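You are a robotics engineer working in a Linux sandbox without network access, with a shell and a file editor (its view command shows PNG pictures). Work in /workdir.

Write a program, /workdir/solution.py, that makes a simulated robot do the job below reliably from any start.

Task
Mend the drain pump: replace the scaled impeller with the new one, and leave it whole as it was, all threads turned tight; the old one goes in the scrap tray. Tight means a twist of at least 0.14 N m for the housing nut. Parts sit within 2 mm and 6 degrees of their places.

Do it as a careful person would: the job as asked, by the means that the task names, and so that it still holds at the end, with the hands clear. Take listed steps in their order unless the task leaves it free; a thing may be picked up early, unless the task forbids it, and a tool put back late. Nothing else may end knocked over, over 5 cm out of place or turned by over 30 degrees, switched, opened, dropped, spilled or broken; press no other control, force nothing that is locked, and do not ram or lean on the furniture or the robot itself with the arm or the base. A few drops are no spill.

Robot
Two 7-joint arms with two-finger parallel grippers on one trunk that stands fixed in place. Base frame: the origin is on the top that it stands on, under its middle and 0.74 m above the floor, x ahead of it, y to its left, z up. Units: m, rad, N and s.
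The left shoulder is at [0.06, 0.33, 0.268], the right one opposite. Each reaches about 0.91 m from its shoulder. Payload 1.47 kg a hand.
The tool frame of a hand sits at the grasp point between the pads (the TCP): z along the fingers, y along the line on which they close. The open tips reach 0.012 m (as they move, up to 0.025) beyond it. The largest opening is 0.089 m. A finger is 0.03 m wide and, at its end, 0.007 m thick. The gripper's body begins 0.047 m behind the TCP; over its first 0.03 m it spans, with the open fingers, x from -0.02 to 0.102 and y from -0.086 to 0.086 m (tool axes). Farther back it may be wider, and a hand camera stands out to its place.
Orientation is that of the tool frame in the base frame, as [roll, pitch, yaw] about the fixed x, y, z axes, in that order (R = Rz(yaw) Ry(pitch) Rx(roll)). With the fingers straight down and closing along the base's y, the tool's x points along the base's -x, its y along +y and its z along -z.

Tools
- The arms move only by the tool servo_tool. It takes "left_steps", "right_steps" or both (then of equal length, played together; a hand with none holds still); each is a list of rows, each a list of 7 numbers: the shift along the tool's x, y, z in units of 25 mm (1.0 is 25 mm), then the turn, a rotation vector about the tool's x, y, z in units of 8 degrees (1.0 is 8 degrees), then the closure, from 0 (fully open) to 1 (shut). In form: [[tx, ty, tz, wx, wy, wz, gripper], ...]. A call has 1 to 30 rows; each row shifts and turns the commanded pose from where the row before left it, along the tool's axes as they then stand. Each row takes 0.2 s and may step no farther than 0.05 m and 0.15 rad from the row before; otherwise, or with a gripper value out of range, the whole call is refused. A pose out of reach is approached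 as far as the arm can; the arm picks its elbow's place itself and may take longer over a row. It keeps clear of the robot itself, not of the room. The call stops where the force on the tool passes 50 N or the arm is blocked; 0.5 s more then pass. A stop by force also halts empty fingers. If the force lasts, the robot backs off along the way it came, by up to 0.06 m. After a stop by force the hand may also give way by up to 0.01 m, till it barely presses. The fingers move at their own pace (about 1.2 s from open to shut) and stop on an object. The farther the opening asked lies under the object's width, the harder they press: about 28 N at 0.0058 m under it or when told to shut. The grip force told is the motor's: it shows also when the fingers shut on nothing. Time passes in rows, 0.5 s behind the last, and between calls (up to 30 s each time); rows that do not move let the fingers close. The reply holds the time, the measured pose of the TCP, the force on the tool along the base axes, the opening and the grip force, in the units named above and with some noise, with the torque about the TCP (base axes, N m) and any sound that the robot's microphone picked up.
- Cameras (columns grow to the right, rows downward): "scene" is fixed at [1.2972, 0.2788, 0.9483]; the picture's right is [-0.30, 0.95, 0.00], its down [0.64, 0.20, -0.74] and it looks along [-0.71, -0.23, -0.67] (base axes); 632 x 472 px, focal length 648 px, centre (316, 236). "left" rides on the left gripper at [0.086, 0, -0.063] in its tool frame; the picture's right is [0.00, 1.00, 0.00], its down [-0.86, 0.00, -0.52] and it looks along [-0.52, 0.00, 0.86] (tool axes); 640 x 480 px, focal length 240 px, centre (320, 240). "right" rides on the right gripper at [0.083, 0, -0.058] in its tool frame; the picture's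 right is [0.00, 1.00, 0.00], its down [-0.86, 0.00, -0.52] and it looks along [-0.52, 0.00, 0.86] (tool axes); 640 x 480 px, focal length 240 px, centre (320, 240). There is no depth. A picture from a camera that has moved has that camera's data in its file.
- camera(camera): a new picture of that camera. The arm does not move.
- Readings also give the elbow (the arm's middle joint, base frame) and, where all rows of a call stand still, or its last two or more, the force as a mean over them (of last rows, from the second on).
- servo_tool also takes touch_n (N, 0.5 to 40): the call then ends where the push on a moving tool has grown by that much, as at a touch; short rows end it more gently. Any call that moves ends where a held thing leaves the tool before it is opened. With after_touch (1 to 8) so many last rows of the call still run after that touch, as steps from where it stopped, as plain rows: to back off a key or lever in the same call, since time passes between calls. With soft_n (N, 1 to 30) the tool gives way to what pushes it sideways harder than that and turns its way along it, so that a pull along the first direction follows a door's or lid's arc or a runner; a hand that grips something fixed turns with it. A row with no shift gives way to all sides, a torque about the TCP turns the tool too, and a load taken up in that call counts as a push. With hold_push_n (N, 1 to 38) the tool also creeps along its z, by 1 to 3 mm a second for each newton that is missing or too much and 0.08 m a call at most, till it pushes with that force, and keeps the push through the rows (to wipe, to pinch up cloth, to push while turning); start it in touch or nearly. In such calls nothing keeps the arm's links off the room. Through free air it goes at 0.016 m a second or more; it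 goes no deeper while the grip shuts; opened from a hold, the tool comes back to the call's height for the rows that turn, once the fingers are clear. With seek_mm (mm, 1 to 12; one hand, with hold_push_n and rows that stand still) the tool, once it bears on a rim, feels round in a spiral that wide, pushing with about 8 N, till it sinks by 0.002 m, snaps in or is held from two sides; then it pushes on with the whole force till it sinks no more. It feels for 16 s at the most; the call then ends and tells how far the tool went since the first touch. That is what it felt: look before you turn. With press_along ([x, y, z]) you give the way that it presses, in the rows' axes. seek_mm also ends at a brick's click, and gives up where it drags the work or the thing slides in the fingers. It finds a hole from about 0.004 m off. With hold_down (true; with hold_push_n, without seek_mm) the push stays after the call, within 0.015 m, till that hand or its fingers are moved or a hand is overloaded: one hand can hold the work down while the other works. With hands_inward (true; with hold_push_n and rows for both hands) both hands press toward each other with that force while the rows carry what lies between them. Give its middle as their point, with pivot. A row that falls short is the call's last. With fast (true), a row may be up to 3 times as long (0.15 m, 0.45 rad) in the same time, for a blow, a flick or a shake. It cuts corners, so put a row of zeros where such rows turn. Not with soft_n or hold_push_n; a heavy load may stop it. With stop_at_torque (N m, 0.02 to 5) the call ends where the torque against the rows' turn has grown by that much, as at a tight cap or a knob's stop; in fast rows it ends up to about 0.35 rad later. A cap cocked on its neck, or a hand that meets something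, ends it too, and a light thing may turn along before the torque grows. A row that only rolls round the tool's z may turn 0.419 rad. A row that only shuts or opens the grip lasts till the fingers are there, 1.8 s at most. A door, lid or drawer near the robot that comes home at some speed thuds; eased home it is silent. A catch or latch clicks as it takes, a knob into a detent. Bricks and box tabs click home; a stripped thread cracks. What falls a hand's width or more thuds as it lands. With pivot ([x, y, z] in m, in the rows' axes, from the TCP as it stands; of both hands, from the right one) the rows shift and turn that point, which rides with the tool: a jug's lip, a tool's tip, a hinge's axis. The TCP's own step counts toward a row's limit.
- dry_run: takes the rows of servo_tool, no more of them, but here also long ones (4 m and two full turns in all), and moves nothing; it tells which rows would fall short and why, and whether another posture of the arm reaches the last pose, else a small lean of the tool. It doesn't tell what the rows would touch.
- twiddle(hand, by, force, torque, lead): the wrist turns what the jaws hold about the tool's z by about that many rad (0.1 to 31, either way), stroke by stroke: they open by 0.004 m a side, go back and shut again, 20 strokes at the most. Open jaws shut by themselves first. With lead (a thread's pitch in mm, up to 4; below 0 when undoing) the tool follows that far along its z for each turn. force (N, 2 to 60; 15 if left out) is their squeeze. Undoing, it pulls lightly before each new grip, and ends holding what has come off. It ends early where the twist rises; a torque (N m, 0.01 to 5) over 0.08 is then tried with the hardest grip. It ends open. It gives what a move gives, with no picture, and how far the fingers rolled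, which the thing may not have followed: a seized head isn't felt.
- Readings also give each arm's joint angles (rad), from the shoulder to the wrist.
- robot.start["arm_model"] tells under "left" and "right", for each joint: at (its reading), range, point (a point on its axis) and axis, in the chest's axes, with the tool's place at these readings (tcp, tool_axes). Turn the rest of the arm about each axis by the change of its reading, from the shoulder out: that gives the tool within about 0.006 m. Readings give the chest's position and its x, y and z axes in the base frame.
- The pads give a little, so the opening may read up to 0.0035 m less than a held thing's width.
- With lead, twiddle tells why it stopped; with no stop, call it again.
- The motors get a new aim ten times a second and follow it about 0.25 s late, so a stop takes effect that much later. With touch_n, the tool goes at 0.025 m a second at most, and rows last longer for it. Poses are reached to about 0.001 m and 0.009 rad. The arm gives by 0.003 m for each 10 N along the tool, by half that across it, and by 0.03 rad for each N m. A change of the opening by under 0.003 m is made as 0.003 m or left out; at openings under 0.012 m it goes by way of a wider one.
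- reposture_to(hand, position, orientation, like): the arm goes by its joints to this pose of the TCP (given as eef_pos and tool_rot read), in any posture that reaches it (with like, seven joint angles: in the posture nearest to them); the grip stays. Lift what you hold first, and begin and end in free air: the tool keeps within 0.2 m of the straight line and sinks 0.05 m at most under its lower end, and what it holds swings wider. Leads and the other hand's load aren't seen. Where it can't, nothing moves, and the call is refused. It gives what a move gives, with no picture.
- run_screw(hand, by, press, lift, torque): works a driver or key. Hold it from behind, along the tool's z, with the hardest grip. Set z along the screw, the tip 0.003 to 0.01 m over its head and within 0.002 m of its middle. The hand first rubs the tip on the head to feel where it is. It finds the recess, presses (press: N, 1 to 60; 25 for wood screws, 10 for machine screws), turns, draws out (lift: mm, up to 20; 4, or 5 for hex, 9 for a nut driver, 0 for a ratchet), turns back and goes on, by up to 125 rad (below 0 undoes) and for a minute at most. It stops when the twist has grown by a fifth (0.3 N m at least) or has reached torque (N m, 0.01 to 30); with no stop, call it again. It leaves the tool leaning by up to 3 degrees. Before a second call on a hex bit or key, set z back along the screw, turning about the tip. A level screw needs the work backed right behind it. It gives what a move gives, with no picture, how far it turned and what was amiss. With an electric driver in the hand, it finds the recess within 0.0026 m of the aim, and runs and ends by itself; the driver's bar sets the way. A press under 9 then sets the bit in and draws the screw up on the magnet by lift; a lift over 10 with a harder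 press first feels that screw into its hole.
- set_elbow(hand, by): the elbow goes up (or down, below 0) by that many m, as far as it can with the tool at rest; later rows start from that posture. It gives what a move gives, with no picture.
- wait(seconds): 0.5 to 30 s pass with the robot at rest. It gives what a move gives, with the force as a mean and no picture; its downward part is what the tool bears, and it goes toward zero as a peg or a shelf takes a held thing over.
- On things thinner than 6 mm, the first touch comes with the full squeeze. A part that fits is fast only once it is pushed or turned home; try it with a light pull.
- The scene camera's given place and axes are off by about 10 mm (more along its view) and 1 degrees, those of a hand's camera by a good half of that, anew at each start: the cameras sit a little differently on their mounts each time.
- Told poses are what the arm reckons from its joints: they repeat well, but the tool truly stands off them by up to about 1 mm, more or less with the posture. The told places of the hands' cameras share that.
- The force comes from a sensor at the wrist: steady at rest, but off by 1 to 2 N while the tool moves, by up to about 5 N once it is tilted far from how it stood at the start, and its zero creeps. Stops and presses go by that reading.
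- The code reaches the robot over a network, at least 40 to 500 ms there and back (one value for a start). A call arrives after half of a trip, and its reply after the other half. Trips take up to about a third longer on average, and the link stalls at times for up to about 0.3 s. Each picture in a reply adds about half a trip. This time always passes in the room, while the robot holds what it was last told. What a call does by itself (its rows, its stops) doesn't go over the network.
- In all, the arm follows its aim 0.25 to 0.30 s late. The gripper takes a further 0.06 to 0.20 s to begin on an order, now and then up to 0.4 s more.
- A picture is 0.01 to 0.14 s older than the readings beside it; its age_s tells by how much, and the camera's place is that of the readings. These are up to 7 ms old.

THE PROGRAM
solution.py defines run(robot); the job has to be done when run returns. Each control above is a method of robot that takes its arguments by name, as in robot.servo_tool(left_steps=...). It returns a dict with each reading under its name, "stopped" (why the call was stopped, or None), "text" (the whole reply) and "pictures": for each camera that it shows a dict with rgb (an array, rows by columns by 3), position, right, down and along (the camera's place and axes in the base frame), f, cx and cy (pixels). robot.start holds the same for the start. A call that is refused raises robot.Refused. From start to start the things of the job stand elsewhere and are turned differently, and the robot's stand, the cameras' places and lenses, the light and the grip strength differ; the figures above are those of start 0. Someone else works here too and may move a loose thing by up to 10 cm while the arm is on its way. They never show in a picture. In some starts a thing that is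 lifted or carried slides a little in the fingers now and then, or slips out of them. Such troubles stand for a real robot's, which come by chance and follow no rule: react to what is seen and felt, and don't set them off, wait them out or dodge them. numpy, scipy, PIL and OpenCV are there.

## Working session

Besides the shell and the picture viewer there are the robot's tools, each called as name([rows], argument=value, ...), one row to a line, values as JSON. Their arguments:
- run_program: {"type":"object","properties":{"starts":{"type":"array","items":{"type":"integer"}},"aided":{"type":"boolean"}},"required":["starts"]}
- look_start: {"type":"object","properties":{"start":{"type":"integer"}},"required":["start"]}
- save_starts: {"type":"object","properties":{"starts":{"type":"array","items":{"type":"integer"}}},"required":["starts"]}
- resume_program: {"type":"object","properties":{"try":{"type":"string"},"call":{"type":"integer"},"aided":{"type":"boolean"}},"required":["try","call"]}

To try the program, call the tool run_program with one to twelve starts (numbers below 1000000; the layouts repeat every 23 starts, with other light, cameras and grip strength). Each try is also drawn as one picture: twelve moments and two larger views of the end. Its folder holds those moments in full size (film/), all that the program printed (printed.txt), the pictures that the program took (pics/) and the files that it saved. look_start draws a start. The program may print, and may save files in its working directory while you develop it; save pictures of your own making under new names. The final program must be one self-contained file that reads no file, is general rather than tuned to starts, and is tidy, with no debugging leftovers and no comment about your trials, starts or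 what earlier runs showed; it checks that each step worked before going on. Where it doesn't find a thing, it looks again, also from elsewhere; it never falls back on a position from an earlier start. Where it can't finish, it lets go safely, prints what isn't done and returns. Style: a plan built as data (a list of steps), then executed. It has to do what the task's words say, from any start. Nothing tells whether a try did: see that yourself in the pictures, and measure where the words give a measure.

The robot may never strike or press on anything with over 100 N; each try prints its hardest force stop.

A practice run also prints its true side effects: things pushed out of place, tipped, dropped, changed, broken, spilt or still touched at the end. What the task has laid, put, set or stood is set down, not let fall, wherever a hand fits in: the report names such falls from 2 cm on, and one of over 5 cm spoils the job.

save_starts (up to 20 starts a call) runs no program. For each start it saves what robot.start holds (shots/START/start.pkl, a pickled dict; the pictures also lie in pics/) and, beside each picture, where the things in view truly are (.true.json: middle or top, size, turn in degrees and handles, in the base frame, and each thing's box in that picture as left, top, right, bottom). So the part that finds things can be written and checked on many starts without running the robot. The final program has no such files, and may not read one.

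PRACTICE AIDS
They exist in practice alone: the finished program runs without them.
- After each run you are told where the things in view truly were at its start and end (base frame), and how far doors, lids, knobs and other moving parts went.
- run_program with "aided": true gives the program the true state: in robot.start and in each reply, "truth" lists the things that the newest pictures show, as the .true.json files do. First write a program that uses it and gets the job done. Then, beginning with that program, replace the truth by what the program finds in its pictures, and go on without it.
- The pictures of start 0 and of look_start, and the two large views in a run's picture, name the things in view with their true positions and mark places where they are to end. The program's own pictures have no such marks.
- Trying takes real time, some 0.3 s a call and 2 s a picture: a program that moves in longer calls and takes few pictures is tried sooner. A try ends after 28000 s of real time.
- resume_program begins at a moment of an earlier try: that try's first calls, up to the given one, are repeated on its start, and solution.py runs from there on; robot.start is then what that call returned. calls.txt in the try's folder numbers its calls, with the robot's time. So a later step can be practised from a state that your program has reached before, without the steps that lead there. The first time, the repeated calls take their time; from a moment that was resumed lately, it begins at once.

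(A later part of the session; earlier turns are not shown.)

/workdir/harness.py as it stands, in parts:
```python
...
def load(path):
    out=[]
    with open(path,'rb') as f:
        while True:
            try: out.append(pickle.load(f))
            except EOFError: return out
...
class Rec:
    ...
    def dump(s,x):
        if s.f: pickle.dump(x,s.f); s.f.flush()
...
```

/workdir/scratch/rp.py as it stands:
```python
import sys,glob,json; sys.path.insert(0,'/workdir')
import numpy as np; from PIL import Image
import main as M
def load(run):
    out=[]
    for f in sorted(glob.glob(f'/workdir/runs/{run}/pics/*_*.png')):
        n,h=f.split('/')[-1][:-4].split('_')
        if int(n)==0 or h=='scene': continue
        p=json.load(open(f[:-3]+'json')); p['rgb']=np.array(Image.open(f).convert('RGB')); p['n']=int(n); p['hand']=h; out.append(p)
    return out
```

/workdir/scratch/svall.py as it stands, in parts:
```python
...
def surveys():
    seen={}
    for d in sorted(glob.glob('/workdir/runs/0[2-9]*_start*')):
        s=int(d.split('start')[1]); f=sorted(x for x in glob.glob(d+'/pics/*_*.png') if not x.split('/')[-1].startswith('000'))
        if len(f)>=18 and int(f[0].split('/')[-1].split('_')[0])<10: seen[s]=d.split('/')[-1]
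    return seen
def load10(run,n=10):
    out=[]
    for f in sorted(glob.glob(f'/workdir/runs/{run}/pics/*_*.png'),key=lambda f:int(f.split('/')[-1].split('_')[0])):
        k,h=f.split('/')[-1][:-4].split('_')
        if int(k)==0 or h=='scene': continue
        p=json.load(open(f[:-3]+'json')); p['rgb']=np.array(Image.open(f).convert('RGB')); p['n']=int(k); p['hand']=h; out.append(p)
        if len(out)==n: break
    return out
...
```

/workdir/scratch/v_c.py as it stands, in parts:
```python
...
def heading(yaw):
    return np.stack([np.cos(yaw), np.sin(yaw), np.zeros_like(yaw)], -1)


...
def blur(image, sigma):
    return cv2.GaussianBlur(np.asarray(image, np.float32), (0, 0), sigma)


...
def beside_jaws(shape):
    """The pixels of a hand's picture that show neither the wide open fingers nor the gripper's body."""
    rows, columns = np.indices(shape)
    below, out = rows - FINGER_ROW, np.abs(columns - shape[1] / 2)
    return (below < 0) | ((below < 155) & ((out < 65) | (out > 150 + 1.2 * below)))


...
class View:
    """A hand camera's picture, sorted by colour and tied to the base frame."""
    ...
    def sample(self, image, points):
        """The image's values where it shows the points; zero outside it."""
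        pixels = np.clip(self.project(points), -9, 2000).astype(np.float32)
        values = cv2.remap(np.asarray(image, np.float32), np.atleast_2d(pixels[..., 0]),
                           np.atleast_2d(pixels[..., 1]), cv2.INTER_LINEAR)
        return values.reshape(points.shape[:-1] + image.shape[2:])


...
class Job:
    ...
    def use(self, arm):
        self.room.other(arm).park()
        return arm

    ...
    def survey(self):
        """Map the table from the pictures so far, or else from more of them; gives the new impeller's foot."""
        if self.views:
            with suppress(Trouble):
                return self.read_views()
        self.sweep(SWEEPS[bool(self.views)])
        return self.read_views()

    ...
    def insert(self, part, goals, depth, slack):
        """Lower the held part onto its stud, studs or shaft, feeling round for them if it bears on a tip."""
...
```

View /tmp/sv.png

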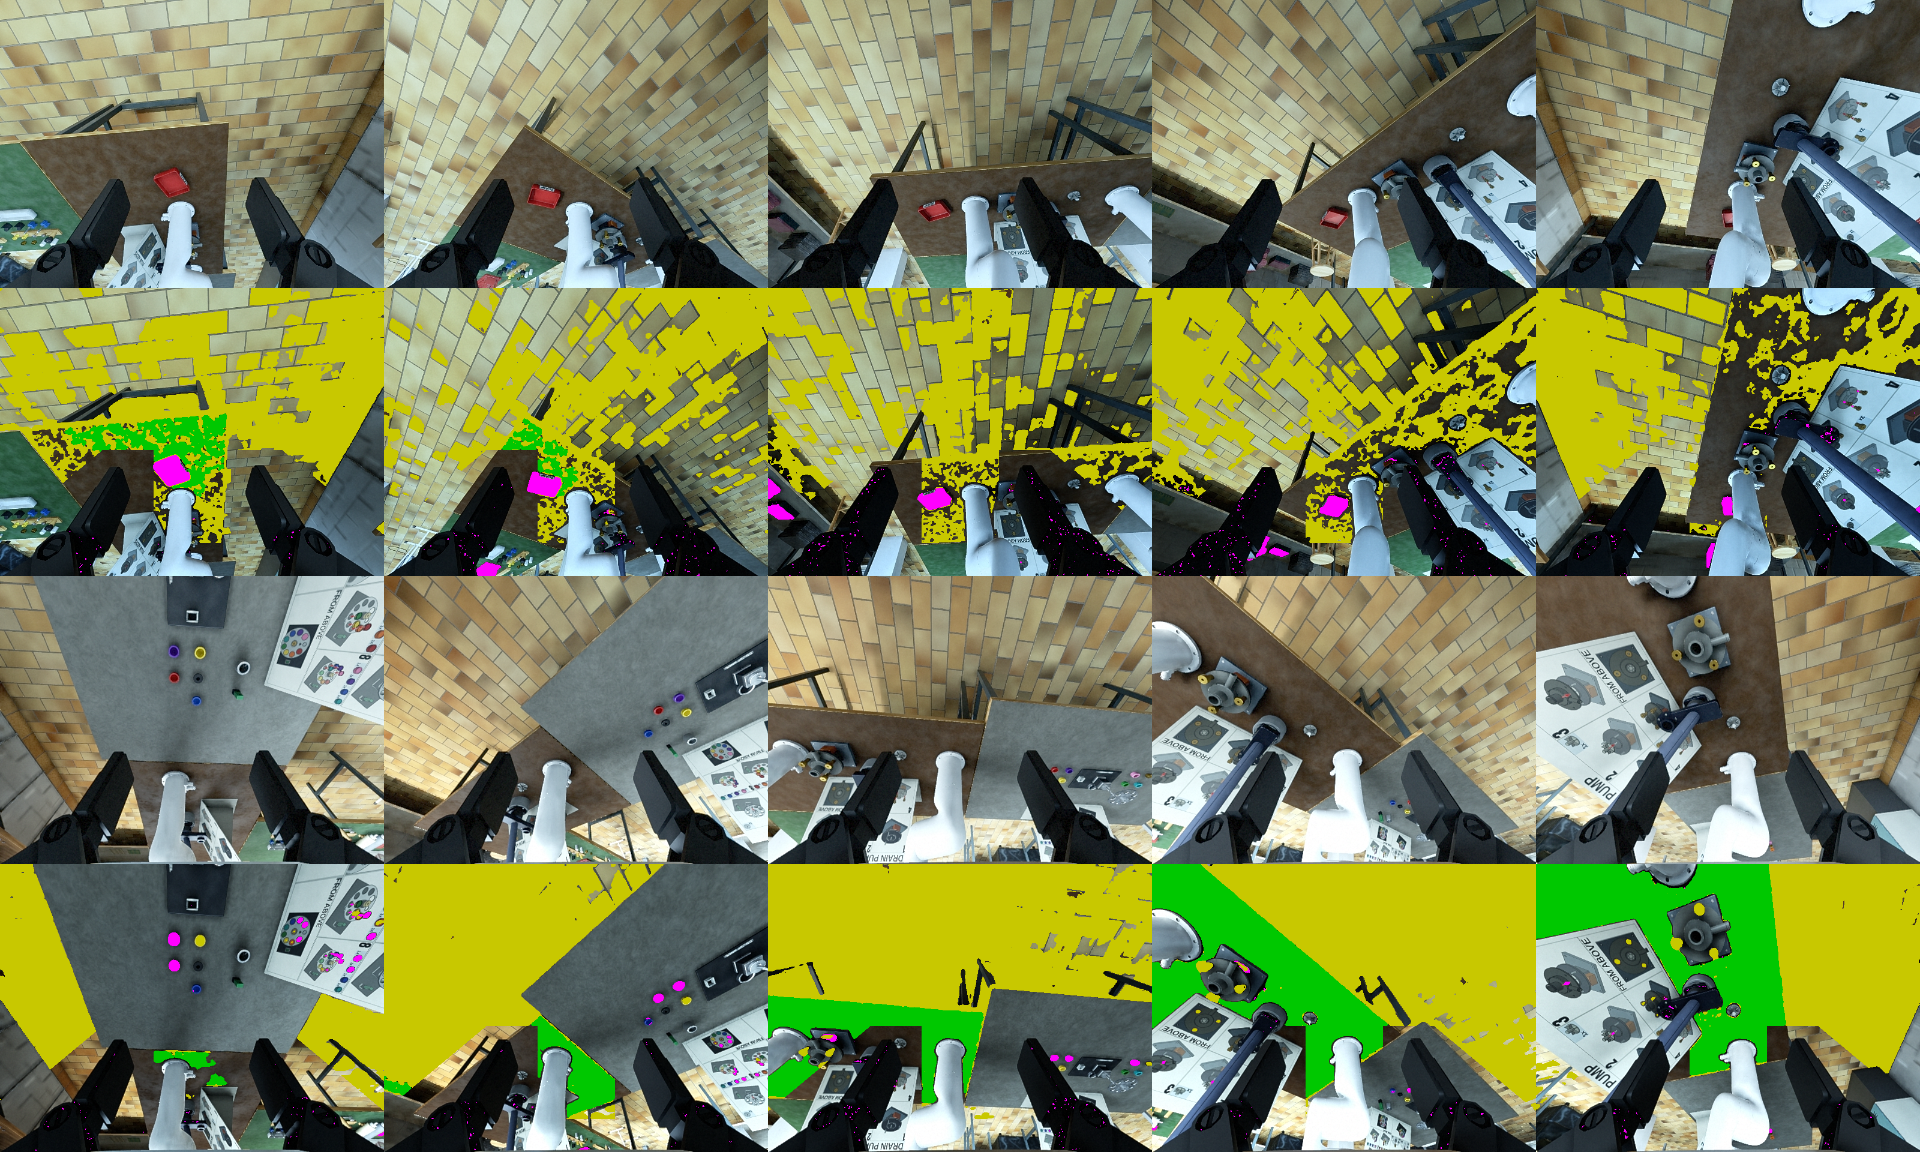

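```bash
cd /workdir && cat scratch/data.py; cat scratch/svt.py; ls runs | wc -l; for d in runs/*; do n=$(ls $d/pics/*.png 2>/dev/null | wc -l); echo -n "$(basename $d):$n "; done; df -h /workdir | tail -1; free -m
```

```text
import sys,glob,pickle,os; sys.path.insert(0,'/workdir')
from devlib import *
def rundir(s): return [d for d in glob.glob(f'/workdir/runs/01[678]_start{s}')][0]
def survey(s):
    d=rundir(s); out=[]
    for f in sorted(glob.glob(d+'/left?.pkl')+glob.glob(d+'/right?.pkl')):
        o=pickle.load(open(f,'rb')); o['name']=os.path.basename(f)[:-4]; o['hand']=o['name'][:-1]; out.append(o)
    return out
def truth(s):
    T={}
    for o in survey(s)+[pickle.load(open(rundir(s)+'/start.pkl','rb'))]:
        for t in o['truth']:
            if 'centre' in t or 'top' in t:
                e=(tuple(t.get('centre') or t['top']),t['yaw'])
                if e not in T.setdefault(t['name'],[]): T[t['name']].append(e)
    return T
if __name__=='__main__':
    for s in range(23):
        T=truth(s); st=pickle.load(open(rundir(s)+'/start.pkl','rb'))
        print(s,'L',st['left_eef_pos'],'R',st['right_eef_pos'],'leaf',T.get('leaflet'))
import sys; sys.path.insert(0,'/workdir/scratch')
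from svall import *
import types
part=int(sys.argv[1]); augs=sys.argv[2].split(','); only=[int(a) for a in sys.argv[3:]]
AUG=dict(n=(0,0,1,0),w=(.06,.05,1,0),c=(-.06,-.05,1,0),wd=(.06,.05,.7,2),cd=(-.06,-.05,.7,2),g=(-.04,.05,1,0),m=(.04,-.05,1,0),b=(0,0,1.35,0))
def aug(p,a,rng):
    r,y,g,n=AUG[a]; q=dict(p); q['rgb']=np.clip(p['rgb']*np.exp([r,0,-y])*g+rng.normal(0,n+1e-9,p['rgb'].shape),0,255).round(); return q
cases=[(s,run) for s,run in surveys().items() if not only or s in only][part::2]
for s,run in cases:
    P=load10(run); T=data.truth(s%23); (c,yaw),=T['pump housing'][:1]; mid=M.at_height(c,0)-0.006*M.heading(np.radians(yaw-90)); line=[]
    leaf=pickle.load(open('/workdir/scratch/leaf.pkl','rb'))[s%23]
    for a in augs:
        rng=np.random.default_rng(0); V=[M.View(aug(p,a,rng),np.zeros(6)) for p in P]
        table=M.map_table(V); pm,b,sc=M.spot_pump(V,table); el=M.on_table(table)&(M.distance_map(mid)>0.09)
        tr,ts=M.peak(M.tray_score(V)*el); im,isc=M.peak(M.impeller_score(V)*el); bad=''
        taken=np.any([M.distance_map(f)<r+0.005 for f,r in ((mid,.078),((0,0),.052),(tr,.06),((.06,.33),.068),((.06,-.33),.068))],0)
        lf=M.spot_leaflet((table>0)|taken,mid); np.savez_compressed(f'/workdir/scratch/maps/{s}_{a}.npz',m=(table>0)|taken,mid=mid,leaf=leaf)
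        if pm is None or M.apart(pm,mid)>0.015 or sc<1: bad+=' PUMP%.1f'%sc
        if M.apart(tr,T['scrap tray'][0][0])>0.03 or ts<1.5: bad+=' TRAY%.1f'%ts
        if M.apart(im,T['new impeller'][0][0])>0.015 or isc<0.6: bad+=' IMP%.0f'%(1e3*M.apart(im,T['new impeller'][0][0]))
        if lf is None: bad+=' NOLEAF'; le=0
        else:
            le=M.apart(lf,leaf)*1e3; ye=abs(np.degrees(M.wrap(lf[2]-leaf[2])))
            if le>22 or ye>4: bad+=' LEAF%.0f/%.0f'%(le,ye)
        line.append(f"{a}:{sc:.1f}/{isc:.1f}/{le:.0f}"+("(%.2f)"%M.DBG[0] if hasattr(M,"DBG") else "")+bad)
        g=np.clip(table/table.max(),0,1)**0.5*255; img=np.dstack([g,g,(table>0)*255]).astype(np.uint8)
        for l,col in((leaf,(0,255,0)),(lf,(255,0,0))):
            if l is None: continue
            pts=[M.at_height(l,0)+u*0.21*M.heading(l[2])+v*0.193*M.heading(l[2]+np.pi/2) for u,v in((-1,0),(1,0),(1,1),(-1,1))]
            cv2.polylines(img,[((np.array(pts)[:,:2]-M.GRID[0,0,:2])/M.CELL)[:,::-1].round().astype(np.int32)],True,col,1)
        cv2.circle(img,((im[:2]-M.GRID[0,0,:2])/M.CELL)[::-1].round().astype(int).tolist(),9,(255,0,0))
        img=np.ascontiguousarray(img[:310,60:440][::-1,::-1]); cv2.putText(img,f'{s}:{a}',(5,15),0,.5,(255,255,0)); cv2.imwrite(f'/tmp/map_{a}_{s}.png',img[:,:,::-1])
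    print(s,' | '.join(line),flush=True)
126
003_start0:0 004_start0:0 005_start0:0 006_start0:0 007_start0:0 008_start0:0 009_start0:0 010_start0:0 011_start0:0 012_start0:0 013_start12:0 014_start12:0 015_start0:0 016_start0:0 016_start2:0 016_start7:0 016_start8:0 017_start1:0 017_start10:0 017_start11:0 017_start12:0 017_start13:0 017_start14:0 017_start15:0 017_start3:0 017_start4:0 017_start5:0 017_start6:0 017_start9:0 018_start16:0 018_start17:0 018_start18:0 018_start19:0 018_start20:0 018_start21:0 018_start22:0 020_start0:0 020_start16:0 020_start3:0 020_start8:0 021_start16:0 022_start1:0 022_start10:0 022_start13:0 022_start15:0 022_start16:0 022_start22:0 022_start3:0 022_start4:0 023_start0:0 023_start12:0 023_start14:0 023_start16:0 023_start17:0 023_start18:0 023_start20:0 023_start6:0 024_start115:0 024_start116:0 024_start118:0 024_start119:0 024_start123:0 024_start131:0 025_start123:1 026_start123:2 027_start123:1 028_start123:1 029_start123:1 030_start207:62 030_start208:69 030_start210:57 030_start211:38 030_start215:60 030_start216:40 030_start219:77 030_start220:45 031_start300:38 031_start302:40 031_start303:47 031_start305:45 031_start307:47 031_start308:38 031_start315:38 031_start319:36 032_start305:1 033_start305:40 034_start211:159 034_start302:158 034_start303:159 034_start307:158 034_start308:159 034_start319:159 035_start414:36 035_start416:43 035_start419:40 035_start421:36 035_start424:38 035_start425:47 035_start427:52 035_start428:36 035_start429:44 035_start431:51 036_start427:0 037_start427:0 038_start427:0 039_start427:0 040_start427:63 040_start484:66 040_start486:79 040_start488:145 040_start489:54 040_start491:75 040_start498:190 040_start504:66 041_start690:37 041_start691:45 041_start692:37 041_start693:74 041_start694:43 041_start695:41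 041_start696:39 041_start697:37 041_start698:49 041_start699:39 041_start700:57 041_start701:39 /dev/vda        252G  6.3G   75G   8% /
               total        used        free      shared  buff/cache   available
Mem:            3984         354        3462          13         391        3630
Swap:              0           0           0
```

```bash
cd /workdir && cat scratch/svall.py; ls runs/022_start1 runs/024_start115 runs/020_start0 runs/016_start0 shots | head -80; du -sh runs
```

```text
import sys,glob,os,pickle; sys.path.insert(0,'/workdir/scratch')
from rp import *; import cv2, data
np.set_printoptions(precision=3,suppress=True,linewidth=200)
def surveys():
    seen={}
    for d in sorted(glob.glob('/workdir/runs/0[2-9]*_start*')):
        s=int(d.split('start')[1]); f=sorted(x for x in glob.glob(d+'/pics/*_*.png') if not x.split('/')[-1].startswith('000'))
        if len(f)>=18 and int(f[0].split('/')[-1].split('_')[0])<10: seen[s]=d.split('/')[-1]
    return seen
def load10(run,n=10):
    out=[]
    for f in sorted(glob.glob(f'/workdir/runs/{run}/pics/*_*.png'),key=lambda f:int(f.split('/')[-1].split('_')[0])):
        k,h=f.split('/')[-1][:-4].split('_')
        if int(k)==0 or h=='scene': continue
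        p=json.load(open(f[:-3]+'json')); p['rgb']=np.array(Image.open(f).convert('RGB')); p['n']=int(k); p['hand']=h; out.append(p)
        if len(out)==n: break
    return out
if __name__=='__main__':
    S=surveys(); print(len(S),sorted(S)); R=[]; lo={'left':[], 'right':[]}
    for s,run in S.items():
        P=load10(run)
        for h in('left','right'):
            V=[M.View(p,np.zeros(6)) for p in P if p['hand']==h]
            c=np.median([np.median(v.rgb[v.table],0) for v in V if v.table.any()],0); l=np.log(c+3)
            R.append((l[0]-l[1],l[1]-l[2],l[1],s))
            lo[h].append(np.median([v.rgb.mean(-1) for v in V],0)<22)
    R=np.array(R); print(np.percentile(R[:,:3],[0,2,10,50,90,98,100],axis=0)); print(R[R[:,3]==431])
    im=np.hstack([np.mean(lo[h],0) for h in lo]); cv2.imwrite('/tmp/s.png',(im**0.5*255).astype(np.uint8))
runs/016_start0:
calls.txt
film.png
left0.pkl
left0.png
left1.pkl
left1.png
left2.pkl
left2.png
left3.pkl
left3.png
left4.pkl
left4.png
printed.txt
right0.pkl
right0.png
right1.pkl
right1.png
right2.pkl
right2.png
right3.pkl
right3.png
right4.pkl
right4.png
solution.py
start.pkl

runs/020_start0:
calls.txt
film.png
locs.pkl
log.txt
main_used.py
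printed.txt
solution.py

runs/022_start1:
calls.txt
film.png
locs.pkl
log.pkl
log.txt
main_used.py
printed.txt
solution.py

runs/024_start115:
calls.txt
film.png
log.txt
main_used.py
printed.txt
solution.py

shots:
0
1
10
11
12
13
14
15
16
17
18
19
2
20
21
22
23
24
25
26
27
28
3
4
46
4.7G	runs
```

```bash
cd /workdir && mkdir -p scratch/sv && cat > scratch/svcache.py <<'E'
import sys; sys.path.insert(0,'/workdir/scratch')
from svall import *
import harness
def save(s,P):
    f=f'/workdir/scratch/sv/{s}.pkl'
    if not os.path.exists(f): pickle.dump([{k:p[k] for k in('rgb','position','right','down','along','f','cx','cy','hand')} for p in P],open(f,'wb'))
for s,run in surveys().items(): save(s,load10(run))
for s in range(23):
    save(s,[dict(o['pic'],hand=o['hand']) for o in data.survey(s)])
print(sorted(int(f[:-4]) for f in os.listdir('/workdir/scratch/sv')))
E
python3 scratch/svcache.py
cat > scratch/cast.py <<'E'
import sys; sys.path.insert(0,'/workdir/scratch')
from svall import *
R=[]
for s in sorted(int(f[:-4]) for f in os.listdir('/workdir/scratch/sv')):
    P=pickle.load(open(f'/workdir/scratch/sv/{s}.pkl','rb'))
    for h,y in(('left',.33),('right',-.33)):
        V=[M.View(p,np.zeros(6)) for p in P if p['hand']==h]
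        axis=np.array([[0.06,y,z] for z in np.arange(0.03,0.2,0.005)])
        ring=np.array([0.06,y,0])+np.vstack([r*M.heading(np.arange(48)*np.pi/24) for r in(0.1,0.12,0.14)])
        W=[];T=[]
        for v in V:
            b=M.blur(v.rgb,1.5); w=v.sample(b,axis); W.append(w); 
            t=v.sample(b,ring); ok=v.sample(M.beside_jaws(b.shape[:2]),ring)>.99; T.append(t[ok])
        W=np.vstack(W); T=np.vstack(T); sat=(W.max(1)>245).mean(); W=W[(W.max(1)<245)&(W.min(1)>60)]
        lw=np.log(W+3); cw=np.c_[lw[:,0]-lw[:,1],lw[:,1]-lw[:,2],lw[:,1]]; mw=np.median(cw,0)
        lt=np.log(T+3); ct=np.c_[lt[:,0]-lt[:,1],lt[:,1]-lt[:,2],lt[:,1]]; rel=ct-mw
        k=(rel[:,0]>0.1)&(rel[:,0]<0.7)&(rel[:,1]>0.1)&(rel[:,2]<-0.5); mt=np.median(ct[k],0)
        R.append((s,h=='left',*mw,*mt,sat,k.mean(),*np.std(cw[:,:2],0)))
R=np.array(R); np.save('/tmp/cast.npy',R)
print(np.percentile(R[:,2:],[0,2,10,50,90,98,100],axis=0))
d=R[:,5:8]-R[:,2:5]; print('table-white',np.percentile(d,[0,2,10,50,90,98,100],axis=0))
print(R[np.isin(R[:,0],(431,693))])
import matplotlib; matplotlib.use('Agg'); import matplotlib.pyplot as plt
f,a=plt.subplots(2,3,figsize=(15,9))
for i in range(2):
    a[i,0].scatter(R[:,2+i],R[:,5+i],c=R[:,7]); a[i,0].set_title('white vs table ch%d'%i)
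    a[i,1].scatter(R[:,7],d[:,i],c=R[:,4]); a[i,1].set_title('table light vs diff ch%d'%i)
a[0,2].scatter(R[:,5],R[:,6],c=R[:,7]); a[1,2].scatter(d[:,0],d[:,1],c=R[:,7]); plt.savefig('/tmp/s.png')
E
python3 scratch/cast.py
```

```text
[0, 1, 2, 3, 4, 5, 6, 7, 8, 9, 10, 11, 12, 13, 14, 15, 16, 17, 18, 19, 20, 21, 22, 207, 208, 210, 211, 215, 216, 219, 220, 300, 302, 303, 305, 307, 308, 315, 319, 414, 416, 419, 421, 424, 425, 427, 428, 429, 431, 484, 486, 488, 489, 491, 498, 504, 690, 691, 693, 694, 695, 696, 697, 698, 699, 700, 701]
[[  nan   nan   nan   nan   nan   nan 0.    0.      nan   nan]
 [  nan   nan   nan   nan   nan   nan 0.    0.183   nan   nan]
 [  nan   nan   nan   nan   nan   nan 0.    0.313   nan   nan]
 [  nan   nan   nan   nan   nan   nan 0.2   0.687   nan   nan]
 [  nan   nan   nan   nan   nan   nan 0.596 0.756   nan   nan]
 [  nan   nan   nan   nan   nan   nan 0.851 0.802   nan   nan]
 [  nan   nan   nan   nan   nan   nan 1.    0.804   nan   nan]]
table-white [[nan nan nan]
 [nan nan nan]
 [nan nan nan]
 [nan nan nan]
 [nan nan nan]
 [nan nan nan]
 [nan nan nan]]
[[431.      1.      0.029  -0.007   5.14    0.426   0.418   3.838   0.      0.726   0.021   0.017]
 [431.      0.     -0.088  -0.059   5.247   0.303   0.34    3.87    0.429   0.707   0.012   0.009]
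 [693.      1.     -0.279  -0.168   4.988   0.094   0.219   3.812   0.241   0.623   0.046   0.025]
 [693.      0.     -0.164  -0.073   5.148   0.192   0.277   3.729   0.388   0.729   0.015   0.007]]
numpy/_core/fromnumeric.py:3860: RuntimeWarning: Mean of empty slice.
  return _methods._mean(a, axis=axis, dtype=dtype,
numpy/_core/_methods.py:136: RuntimeWarning: invalid value encountered in divide
  ret = um.true_divide(
numpy/_core/_methods.py:222: RuntimeWarning: Degrees of freedom <= 0 for slice
  ret = _var(a, axis=axis, dtype=dtype, out=out, ddof=ddof,
numpy/_core/_methods.py:180: RuntimeWarning: invalid value encountered in divide
  arrmean = um.true_divide(arrmean, div, out=arrmean,
numpy/_core/_methods.py:211: RuntimeWarning: invalid value encountered in divide
  ret = um.true_divide(
Traceback (most recent call last):
  File "/workdir/scratch/cast.py", line 23, in <module>
    import matplotlib; matplotlib.use('Agg'); import matplotlib.pyplot as plt
    ^^^^^^^^^^^^^^^^^
ModuleNotFoundError: No module named 'matplotlib'
```

```bash
cd /workdir && cat > scratch/cast2.py <<'E'
import numpy as np, cv2
np.set_printoptions(precision=3,suppress=True,linewidth=200)
R=np.load('/tmp/cast.npy'); print(R[np.isnan(R).any(1)][:,:2]); R=R[~np.isnan(R).any(1)]
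print(np.percentile(R[:,2:],[0,2,10,50,90,98,100],axis=0))
d=R[:,5:8]-R[:,2:5]; print('table-white',np.percentile(d,[0,2,10,50,90,98,100],axis=0))
def sc(x,y,c,t):
    im=np.full((420,420,3),255,np.uint8); n=lambda v:(v-v.min())/np.ptp(v)
    for a,b,k in zip(n(x),n(y),n(c)): cv2.circle(im,(int(20+380*a),int(400-360*b)),3,(int(255*(1-k)),0,int(255*k)),-1)
    cv2.putText(im,t,(3,12),0,.4,(0,0,0)); cv2.putText(im,'x %.2f..%.2f y %.2f..%.2f'%(x.min(),x.max(),y.min(),y.max()),(3,26),0,.4,(0,0,0)); return im
cv2.imwrite('/tmp/s.png',np.vstack([np.hstack([sc(R[:,2+i],R[:,5+i],R[:,7],'white vs table %d'%i),sc(R[:,7],d[:,i],R[:,8],'table light vs diff (col sat)'),sc(*(R[:,5:7].T if i==0 else d[:,:2].T),R[:,7],'red vs yellow: '+('table','diff')[i])]) for i in range(2)]))
E
python3 scratch/cast2.py
```

```text
[[5. 1.]]
[[-0.279 -0.168  4.846  0.094  0.122  3.297  0.     0.175  0.     0.   ]
 [-0.148 -0.098  4.968  0.169  0.162  3.417  0.     0.186  0.004  0.003]
 [-0.096 -0.076  5.072  0.197  0.202  3.62   0.     0.391  0.009  0.005]
 [-0.058 -0.038  5.296  0.262  0.287  4.064  0.2    0.688  0.017  0.013]
 [-0.016 -0.001  5.421  0.341  0.384  4.314  0.586  0.756  0.039  0.027]
 [ 0.021  0.025  5.451  0.408  0.457  4.485  0.847  0.802  0.051  0.045]
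 [ 0.057  0.034  5.461  0.512  0.503  4.62   0.994  0.804  0.058  0.051]]
table-white [[ 0.236  0.19  -1.867]
 [ 0.252  0.22  -1.683]
 [ 0.267  0.253 -1.546]
 [ 0.322  0.331 -1.245]
 [ 0.39   0.398 -0.922]
 [ 0.429  0.466 -0.785]
 [ 0.456  0.487 -0.704]]
```

View /tmp/s.png

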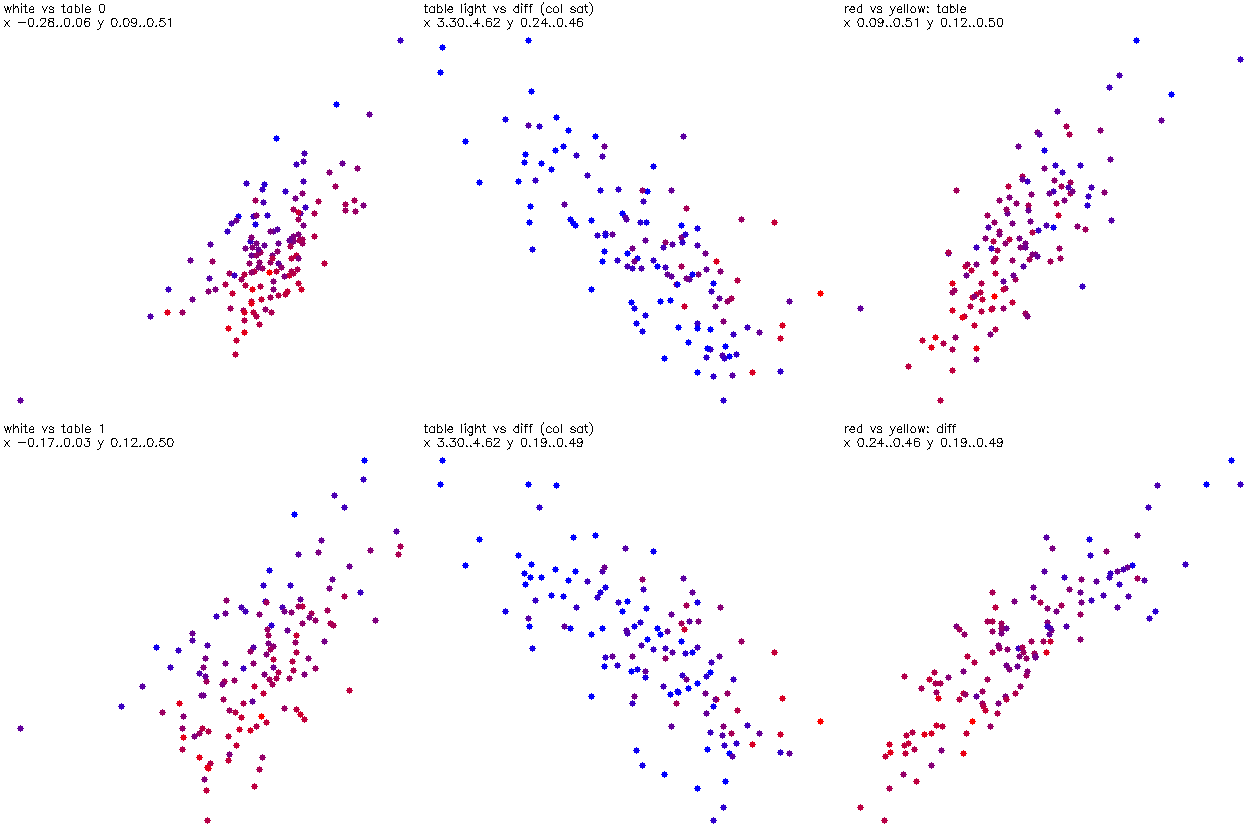

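```bash
cd /workdir && cat > scratch/cast3.py <<'E'
import sys; sys.path.insert(0,'/workdir/scratch')
from svall import *
part=int(sys.argv[1]); out={}
for s in sorted(int(f[:-4]) for f in os.listdir('/workdir/scratch/sv'))[part::2]:
    P=pickle.load(open(f'/workdir/scratch/sv/{s}.pkl','rb'))
    for h,y in(('left',.33),('right',-.33)):
        M.View.sort_colours=lambda *a:None
        V=[M.View(p,np.zeros(6)) for p in P if p['hand']==h]
        pts=np.mgrid[-0.04:0.041:0.01,-0.04:0.041:0.01,0.03:0.251:0.01].reshape(3,-1).T
        W=np.array([v.sample(M.blur(v.rgb,1.5),pts+[0.06,y,0]) for v in V])
        ring=np.array([0.06,y,0])+np.vstack([r*M.heading(np.arange(48)*np.pi/24) for r in(0.1,0.12,0.14)])
        out[s,h]=W.astype(np.float16)
pickle.dump((pts,out),open(f'/tmp/white{part}.pkl','wb'))
E
python3 scratch/cast3.py 0 & python3 scratch/cast3.py 1; wait
cat > scratch/cast4.py <<'E'
import pickle,numpy as np
np.set_printoptions(precision=3,suppress=True,linewidth=200)
pts,W=pickle.load(open('/tmp/white0.pkl','rb')); W.update(pickle.load(open('/tmp/white1.pkl','rb'))[1])
R=np.load('/tmp/cast.npy'); T={(int(r[0]),'left' if r[1] else 'right'):r[5:8] for r in R if not np.isnan(r).any()}
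def chroma(w): l=np.log(w+3); return np.c_[l[:,0]-l[:,1],l[:,1]-l[:,2]]
def ev(name,f):
    c={k:f(W[k].astype(float)) for k in W}; C=np.array([c[k] for k in T]); t=np.array([T[k] for k in T]); d=t[:,:2]-C
    A=np.c_[np.ones(len(t)),t[:,2]]; res=d-A@np.linalg.lstsq(A,d,rcond=None)[0]
    print(name,'med',np.median(C,0),'sd',C.std(0),'diff sd',d.std(0),'res sd',res.std(0),'hue sd',(d[:,0]-d[:,1]).std().round(3),'max',np.abs(res).max(0),'693L',c[693,'left'],'5L',c[5,'left'])
ev('none',lambda w:np.zeros(2))
for half in(0.001,0.021,0.031,0.041):
  for z0,z1 in((0.03,0.2),(0.03,0.12),(0.1,0.25)):
    sel=(np.abs(pts[:,:2]).max(1)<half)&(pts[:,2]>z0-.001)&(pts[:,2]<z1+.001)
    for lo,hi in((60,245),(60,220)):
        def f(w):
            w=w[:,sel].reshape(-1,3); k=(w.min(1)>lo)&(w.max(1)<hi); return np.median(chroma(w[k]),0) if k.sum()>20 else np.array([-.058,-.038])
        ev(f'{half} {z0}-{z1} {hi}',f)
sel=(np.abs(pts[:,:2]).max(1)<.031)&(pts[:,2]<.2)
for k in((693,'left'),(693,'right'),(431,'left'),(5,'left'),(700,'left')):
    for w in W[k].astype(float):
        w=w[sel]; m=(w.min(1)>60)&(w.max(1)<245); print(k,m.sum(),np.median(chroma(w[m]),0),np.percentile(w[:,1],[5,50,95]))
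E
python3 scratch/cast4.py
```

```text
none med [0. 0.] sd [0. 0.] diff sd [0.06  0.072] res sd [0.05  0.058] hue sd 0.046 max [0.201 0.145] 693L [0. 0.] 5L [0. 0.]
0.001 0.03-0.2 245 med [-0.058 -0.038] sd [0.04  0.031] diff sd [0.046 0.059] res sd [0.028 0.04 ] hue sd 0.03 max [0.087 0.103] 693L [-0.283 -0.169] 5L [-0.058 -0.038]
0.001 0.03-0.2 220 med [-0.061 -0.038] sd [0.041 0.033] diff sd [0.049 0.061] res sd [0.032 0.043] hue sd 0.032 max [0.098 0.153] 693L [-0.313 -0.179] 5L [-0.058 -0.038]
0.001 0.03-0.12 245 med [-0.058 -0.038] sd [0.04  0.031] diff sd [0.047 0.06 ] res sd [0.029 0.04 ] hue sd 0.03 max [0.093 0.104] 693L [-0.274 -0.164] 5L [-0.058 -0.038]
0.001 0.03-0.12 220 med [-0.058 -0.038] sd [0.038 0.029] diff sd [0.052 0.065] res sd [0.035 0.048] hue sd 0.036 max [0.088 0.153] 693L [-0.318 -0.184] 5L [-0.058 -0.038]
0.001 0.1-0.25 245 med [-0.058 -0.038] sd [0.038 0.029] diff sd [0.046 0.059] res sd [0.028 0.04 ] hue sd 0.03 max [0.081 0.103] 693L [-0.284 -0.166] 5L [-0.058 -0.038]
0.001 0.1-0.25 220 med [-0.058 -0.038] sd [0.039 0.031] diff sd [0.048 0.062] res sd [0.032 0.044] hue sd 0.033 max [0.109 0.153] 693L [-0.287 -0.167] 5L [-0.058 -0.038]
0.021 0.03-0.2 245 med [-0.058 -0.04 ] sd [0.041 0.031] diff sd [0.045 0.058] res sd [0.028 0.04 ] hue sd 0.028 max [0.083 0.107] 693L [-0.291 -0.171] 5L [-0.055 -0.053]
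0.021 0.03-0.2 220 med [-0.071 -0.047] sd [0.044 0.035] diff sd [0.047 0.058] res sd [0.031 0.041] hue sd 0.027 max [0.103 0.145] 693L [-0.31  -0.179] 5L [-0.058 -0.038]
0.021 0.03-0.12 245 med [-0.058 -0.042] sd [0.042 0.032] diff sd [0.045 0.058] res sd [0.028 0.04 ] hue sd 0.028 max [0.084 0.108] 693L [-0.297 -0.173] 5L [-0.054 -0.054]
0.021 0.03-0.12 220 med [-0.07  -0.048] sd [0.045 0.036] diff sd [0.046 0.059] res sd [0.031 0.041] hue sd 0.028 max [0.102 0.14 ] 693L [-0.315 -0.184] 5L [-0.058 -0.038]
0.021 0.1-0.25 245 med [-0.058 -0.038] sd [0.039 0.03 ] diff sd [0.044 0.058] res sd [0.029 0.04 ] hue sd 0.029 max [0.081 0.116] 693L [-0.286 -0.165] 5L [-0.056 -0.052]
0.021 0.1-0.25 220 med [-0.07  -0.043] sd [0.042 0.034] diff sd [0.047 0.059] res sd [0.031 0.041] hue sd 0.027 max [0.105 0.147] 693L [-0.294 -0.171] 5L [-0.063 -0.061]
0.031 0.03-0.2 245 med [-0.057 -0.04 ] sd [0.04  0.031] diff sd [0.044 0.057] res sd [0.028 0.04 ] hue sd 0.028 max [0.084 0.106] 693L [-0.286 -0.167] 5L [-0.057 -0.054]
0.031 0.03-0.2 220 med [-0.07  -0.047] sd [0.044 0.035] diff sd [0.046 0.058] res sd [0.031 0.04 ] hue sd 0.027 max [0.097 0.142] 693L [-0.309 -0.178] 5L [-0.065 -0.053]
0.031 0.03-0.12 245 med [-0.057 -0.042] sd [0.042 0.031] diff sd [0.044 0.057] res sd [0.028 0.04 ] hue sd 0.028 max [0.085 0.107] 693L [-0.29 -0.17] 5L [-0.056 -0.054]
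0.031 0.03-0.12 220 med [-0.07  -0.047] sd [0.045 0.035] diff sd [0.046 0.058] res sd [0.03 0.04] hue sd 0.027 max [0.097 0.138] 693L [-0.314 -0.182] 5L [-0.066 -0.057]
0.031 0.1-0.25 245 med [-0.057 -0.038] sd [0.039 0.029] diff sd [0.044 0.058] res sd [0.028 0.04 ] hue sd 0.029 max [0.082 0.107] 693L [-0.284 -0.163] 5L [-0.057 -0.052]
0.031 0.1-0.25 220 med [-0.07  -0.043] sd [0.042 0.034] diff sd [0.046 0.058] res sd [0.031 0.04 ] hue sd 0.027 max [0.102 0.144] 693L [-0.294 -0.17 ] 5L [-0.062 -0.055]
0.041 0.03-0.2 245 med [-0.056 -0.039] sd [0.039 0.03 ] diff sd [0.044 0.057] res sd [0.027 0.039] hue sd 0.028 max [0.081 0.105] 693L [-0.276 -0.161] 5L [-0.057 -0.051]
0.041 0.03-0.2 220 med [-0.067 -0.043] sd [0.043 0.034] diff sd [0.045 0.058] res sd [0.029 0.04 ] hue sd 0.027 max [0.086 0.134] 693L [-0.301 -0.175] 5L [-0.063 -0.041]
0.041 0.03-0.12 245 med [-0.055 -0.04 ] sd [0.04 0.03] diff sd [0.044 0.057] res sd [0.026 0.039] hue sd 0.028 max [0.081 0.107] 693L [-0.275 -0.162] 5L [-0.056 -0.053]
0.041 0.03-0.12 220 med [-0.068 -0.046] sd [0.044 0.034] diff sd [0.045 0.058] res sd [0.029 0.04 ] hue sd 0.027 max [0.089 0.132] 693L [-0.309 -0.179] 5L [-0.064 -0.045]
0.041 0.1-0.25 245 med [-0.054 -0.037] sd [0.038 0.029] diff sd [0.043 0.058] res sd [0.027 0.04 ] hue sd 0.028 max [0.083 0.106] 693L [-0.277 -0.158] 5L [-0.057 -0.049]
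0.041 0.1-0.25 220 med [-0.067 -0.038] sd [0.041 0.033] diff sd [0.045 0.058] res sd [0.029 0.04 ] hue sd 0.027 max [0.094 0.139] 693L [-0.29  -0.167] 5L [-0.062 -0.05 ]
(693, 'left') 576 [-0.2  -0.12] [196.575 215.625 219.25 ]
(693, 'left') 409 [-0.229 -0.138] [155.7 215.  233. ]
(693, 'left') 816 [-0.272 -0.159] [106.963 154.375 212.3  ]
(693, 'left') 822 [-0.31  -0.184] [104.95  132.    191.475]
(693, 'left') 833 [-0.322 -0.18 ] [115.975 138.875 167.8  ]
(693, 'right') 833 [-0.165 -0.07 ] [147.875 156.5   169.125]
(693, 'right') 833 [-0.171 -0.077] [156.25  173.75  203.475]
(693, 'right') 783 [-0.147 -0.07 ] [138.2  174.75 238.2 ]
(693, 'right') 164 [-0.117 -0.055] [207.275 253.375 254.625]
(693, 'right') 187 [-0.098 -0.042] [224.8   240.875 254.   ]
(431, 'left') 833 [0.035 0.016] [186.825 202.625 213.25 ]
(431, 'left') 833 [0.028 0.009] [184.3   210.125 216.75 ]
(431, 'left') 833 [ 0.023 -0.007] [113.438 164.125 213.375]
(431, 'left') 833 [ 0.02  -0.026] [114.475 156.375 202.975]
(431, 'left') 833 [ 0.025 -0.018] [ 96.65  117.812 155.125]
(5, 'left') 309 [-0.058 -0.054] [211.575 239.125 253.675]
(5, 'left') 39 [-0.049 -0.03 ] [243.    254.375 254.75 ]
(5, 'left') 10 [-0.056 -0.048] [245.75  254.    254.625]
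(700, 'left') 274 [-0.092 -0.012] [189.475 253.25  254.75 ]
(700, 'left') 66 [-0.088 -0.023] [228.925 254.5   254.875]
(700, 'left') 18 [-0.088 -0.001] [250.875 254.375 254.75 ]
(700, 'left') 335 [-0.127 -0.005] [124.138 252.25  254.75 ]
(700, 'left') 451 [-0.082 -0.008] [ 56.425 221.5   247.675]
```

save_starts(starts=[1000,1001,1002,1003,1004,1005,1006,1007,1008,1009,1010,1011,1012,1013,1014,1015,1016,1017,1018,1019])

```text
shots/1000: start.pkl, pics/000_scene.true.json, pics/000_right.true.json, pics/000_left.true.json
shots/1001: start.pkl, pics/000_scene.true.json, pics/000_right.true.json, pics/000_left.true.json
shots/1002: start.pkl, pics/000_scene.true.json, pics/000_right.true.json, pics/000_left.true.json
shots/1003: start.pkl, pics/000_scene.true.json, pics/000_right.true.json, pics/000_left.true.json
shots/1004: start.pkl, pics/000_scene.true.json, pics/000_right.true.json, pics/000_left.true.json
shots/1005: start.pkl, pics/000_scene.true.json, pics/000_right.true.json, pics/000_left.true.json
shots/1006: start.pkl, pics/000_scene.true.json, pics/000_right.true.json, pics/000_left.true.json
shots/1007: start.pkl, pics/000_scene.true.json, pics/000_right.true.json, pics/000_left.true.json
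shots/1008: start.pkl, pics/000_scene.true.json, pics/000_right.true.json, pics/000_left.true.json
shots/1009: start.pkl, pics/000_scene.true.json, pics/000_right.true.json, pics/000_left.true.json
shots/1010: start.pkl, pics/000_scene.true.json, pics/000_right.true.json, pics/000_left.true.json
shots/1011: start.pkl, pics/000_scene.true.json, pics/000_right.true.json, pics/000_left.true.json
shots/1012: start.pkl, pics/000_scene.true.json, pics/000_right.true.json, pics/000_left.true.json
shots/1013: start.pkl, pics/000_scene.true.json, pics/000_right.true.json, pics/000_left.true.json
shots/1014: start.pkl, pics/000_scene.true.json, pics/000_right.true.json, pics/000_left.true.json
shots/1015: start.pkl, pics/000_scene.true.json, pics/000_right.true.json, pics/000_left.true.json
shots/1016: start.pkl, pics/000_scene.true.json, pics/000_right.true.json, pics/000_left.true.json
shots/1017: start.pkl, pics/000_scene.true.json, pics/000_right.true.json, pics/000_left.true.json
shots/1018: start.pkl, pics/000_scene.true.json, pics/000_right.true.json, pics/000_left.true.json
shots/1019: start.pkl, pics/000_scene.true.json, pics/000_right.true.json, pics/000_left.true.json
```

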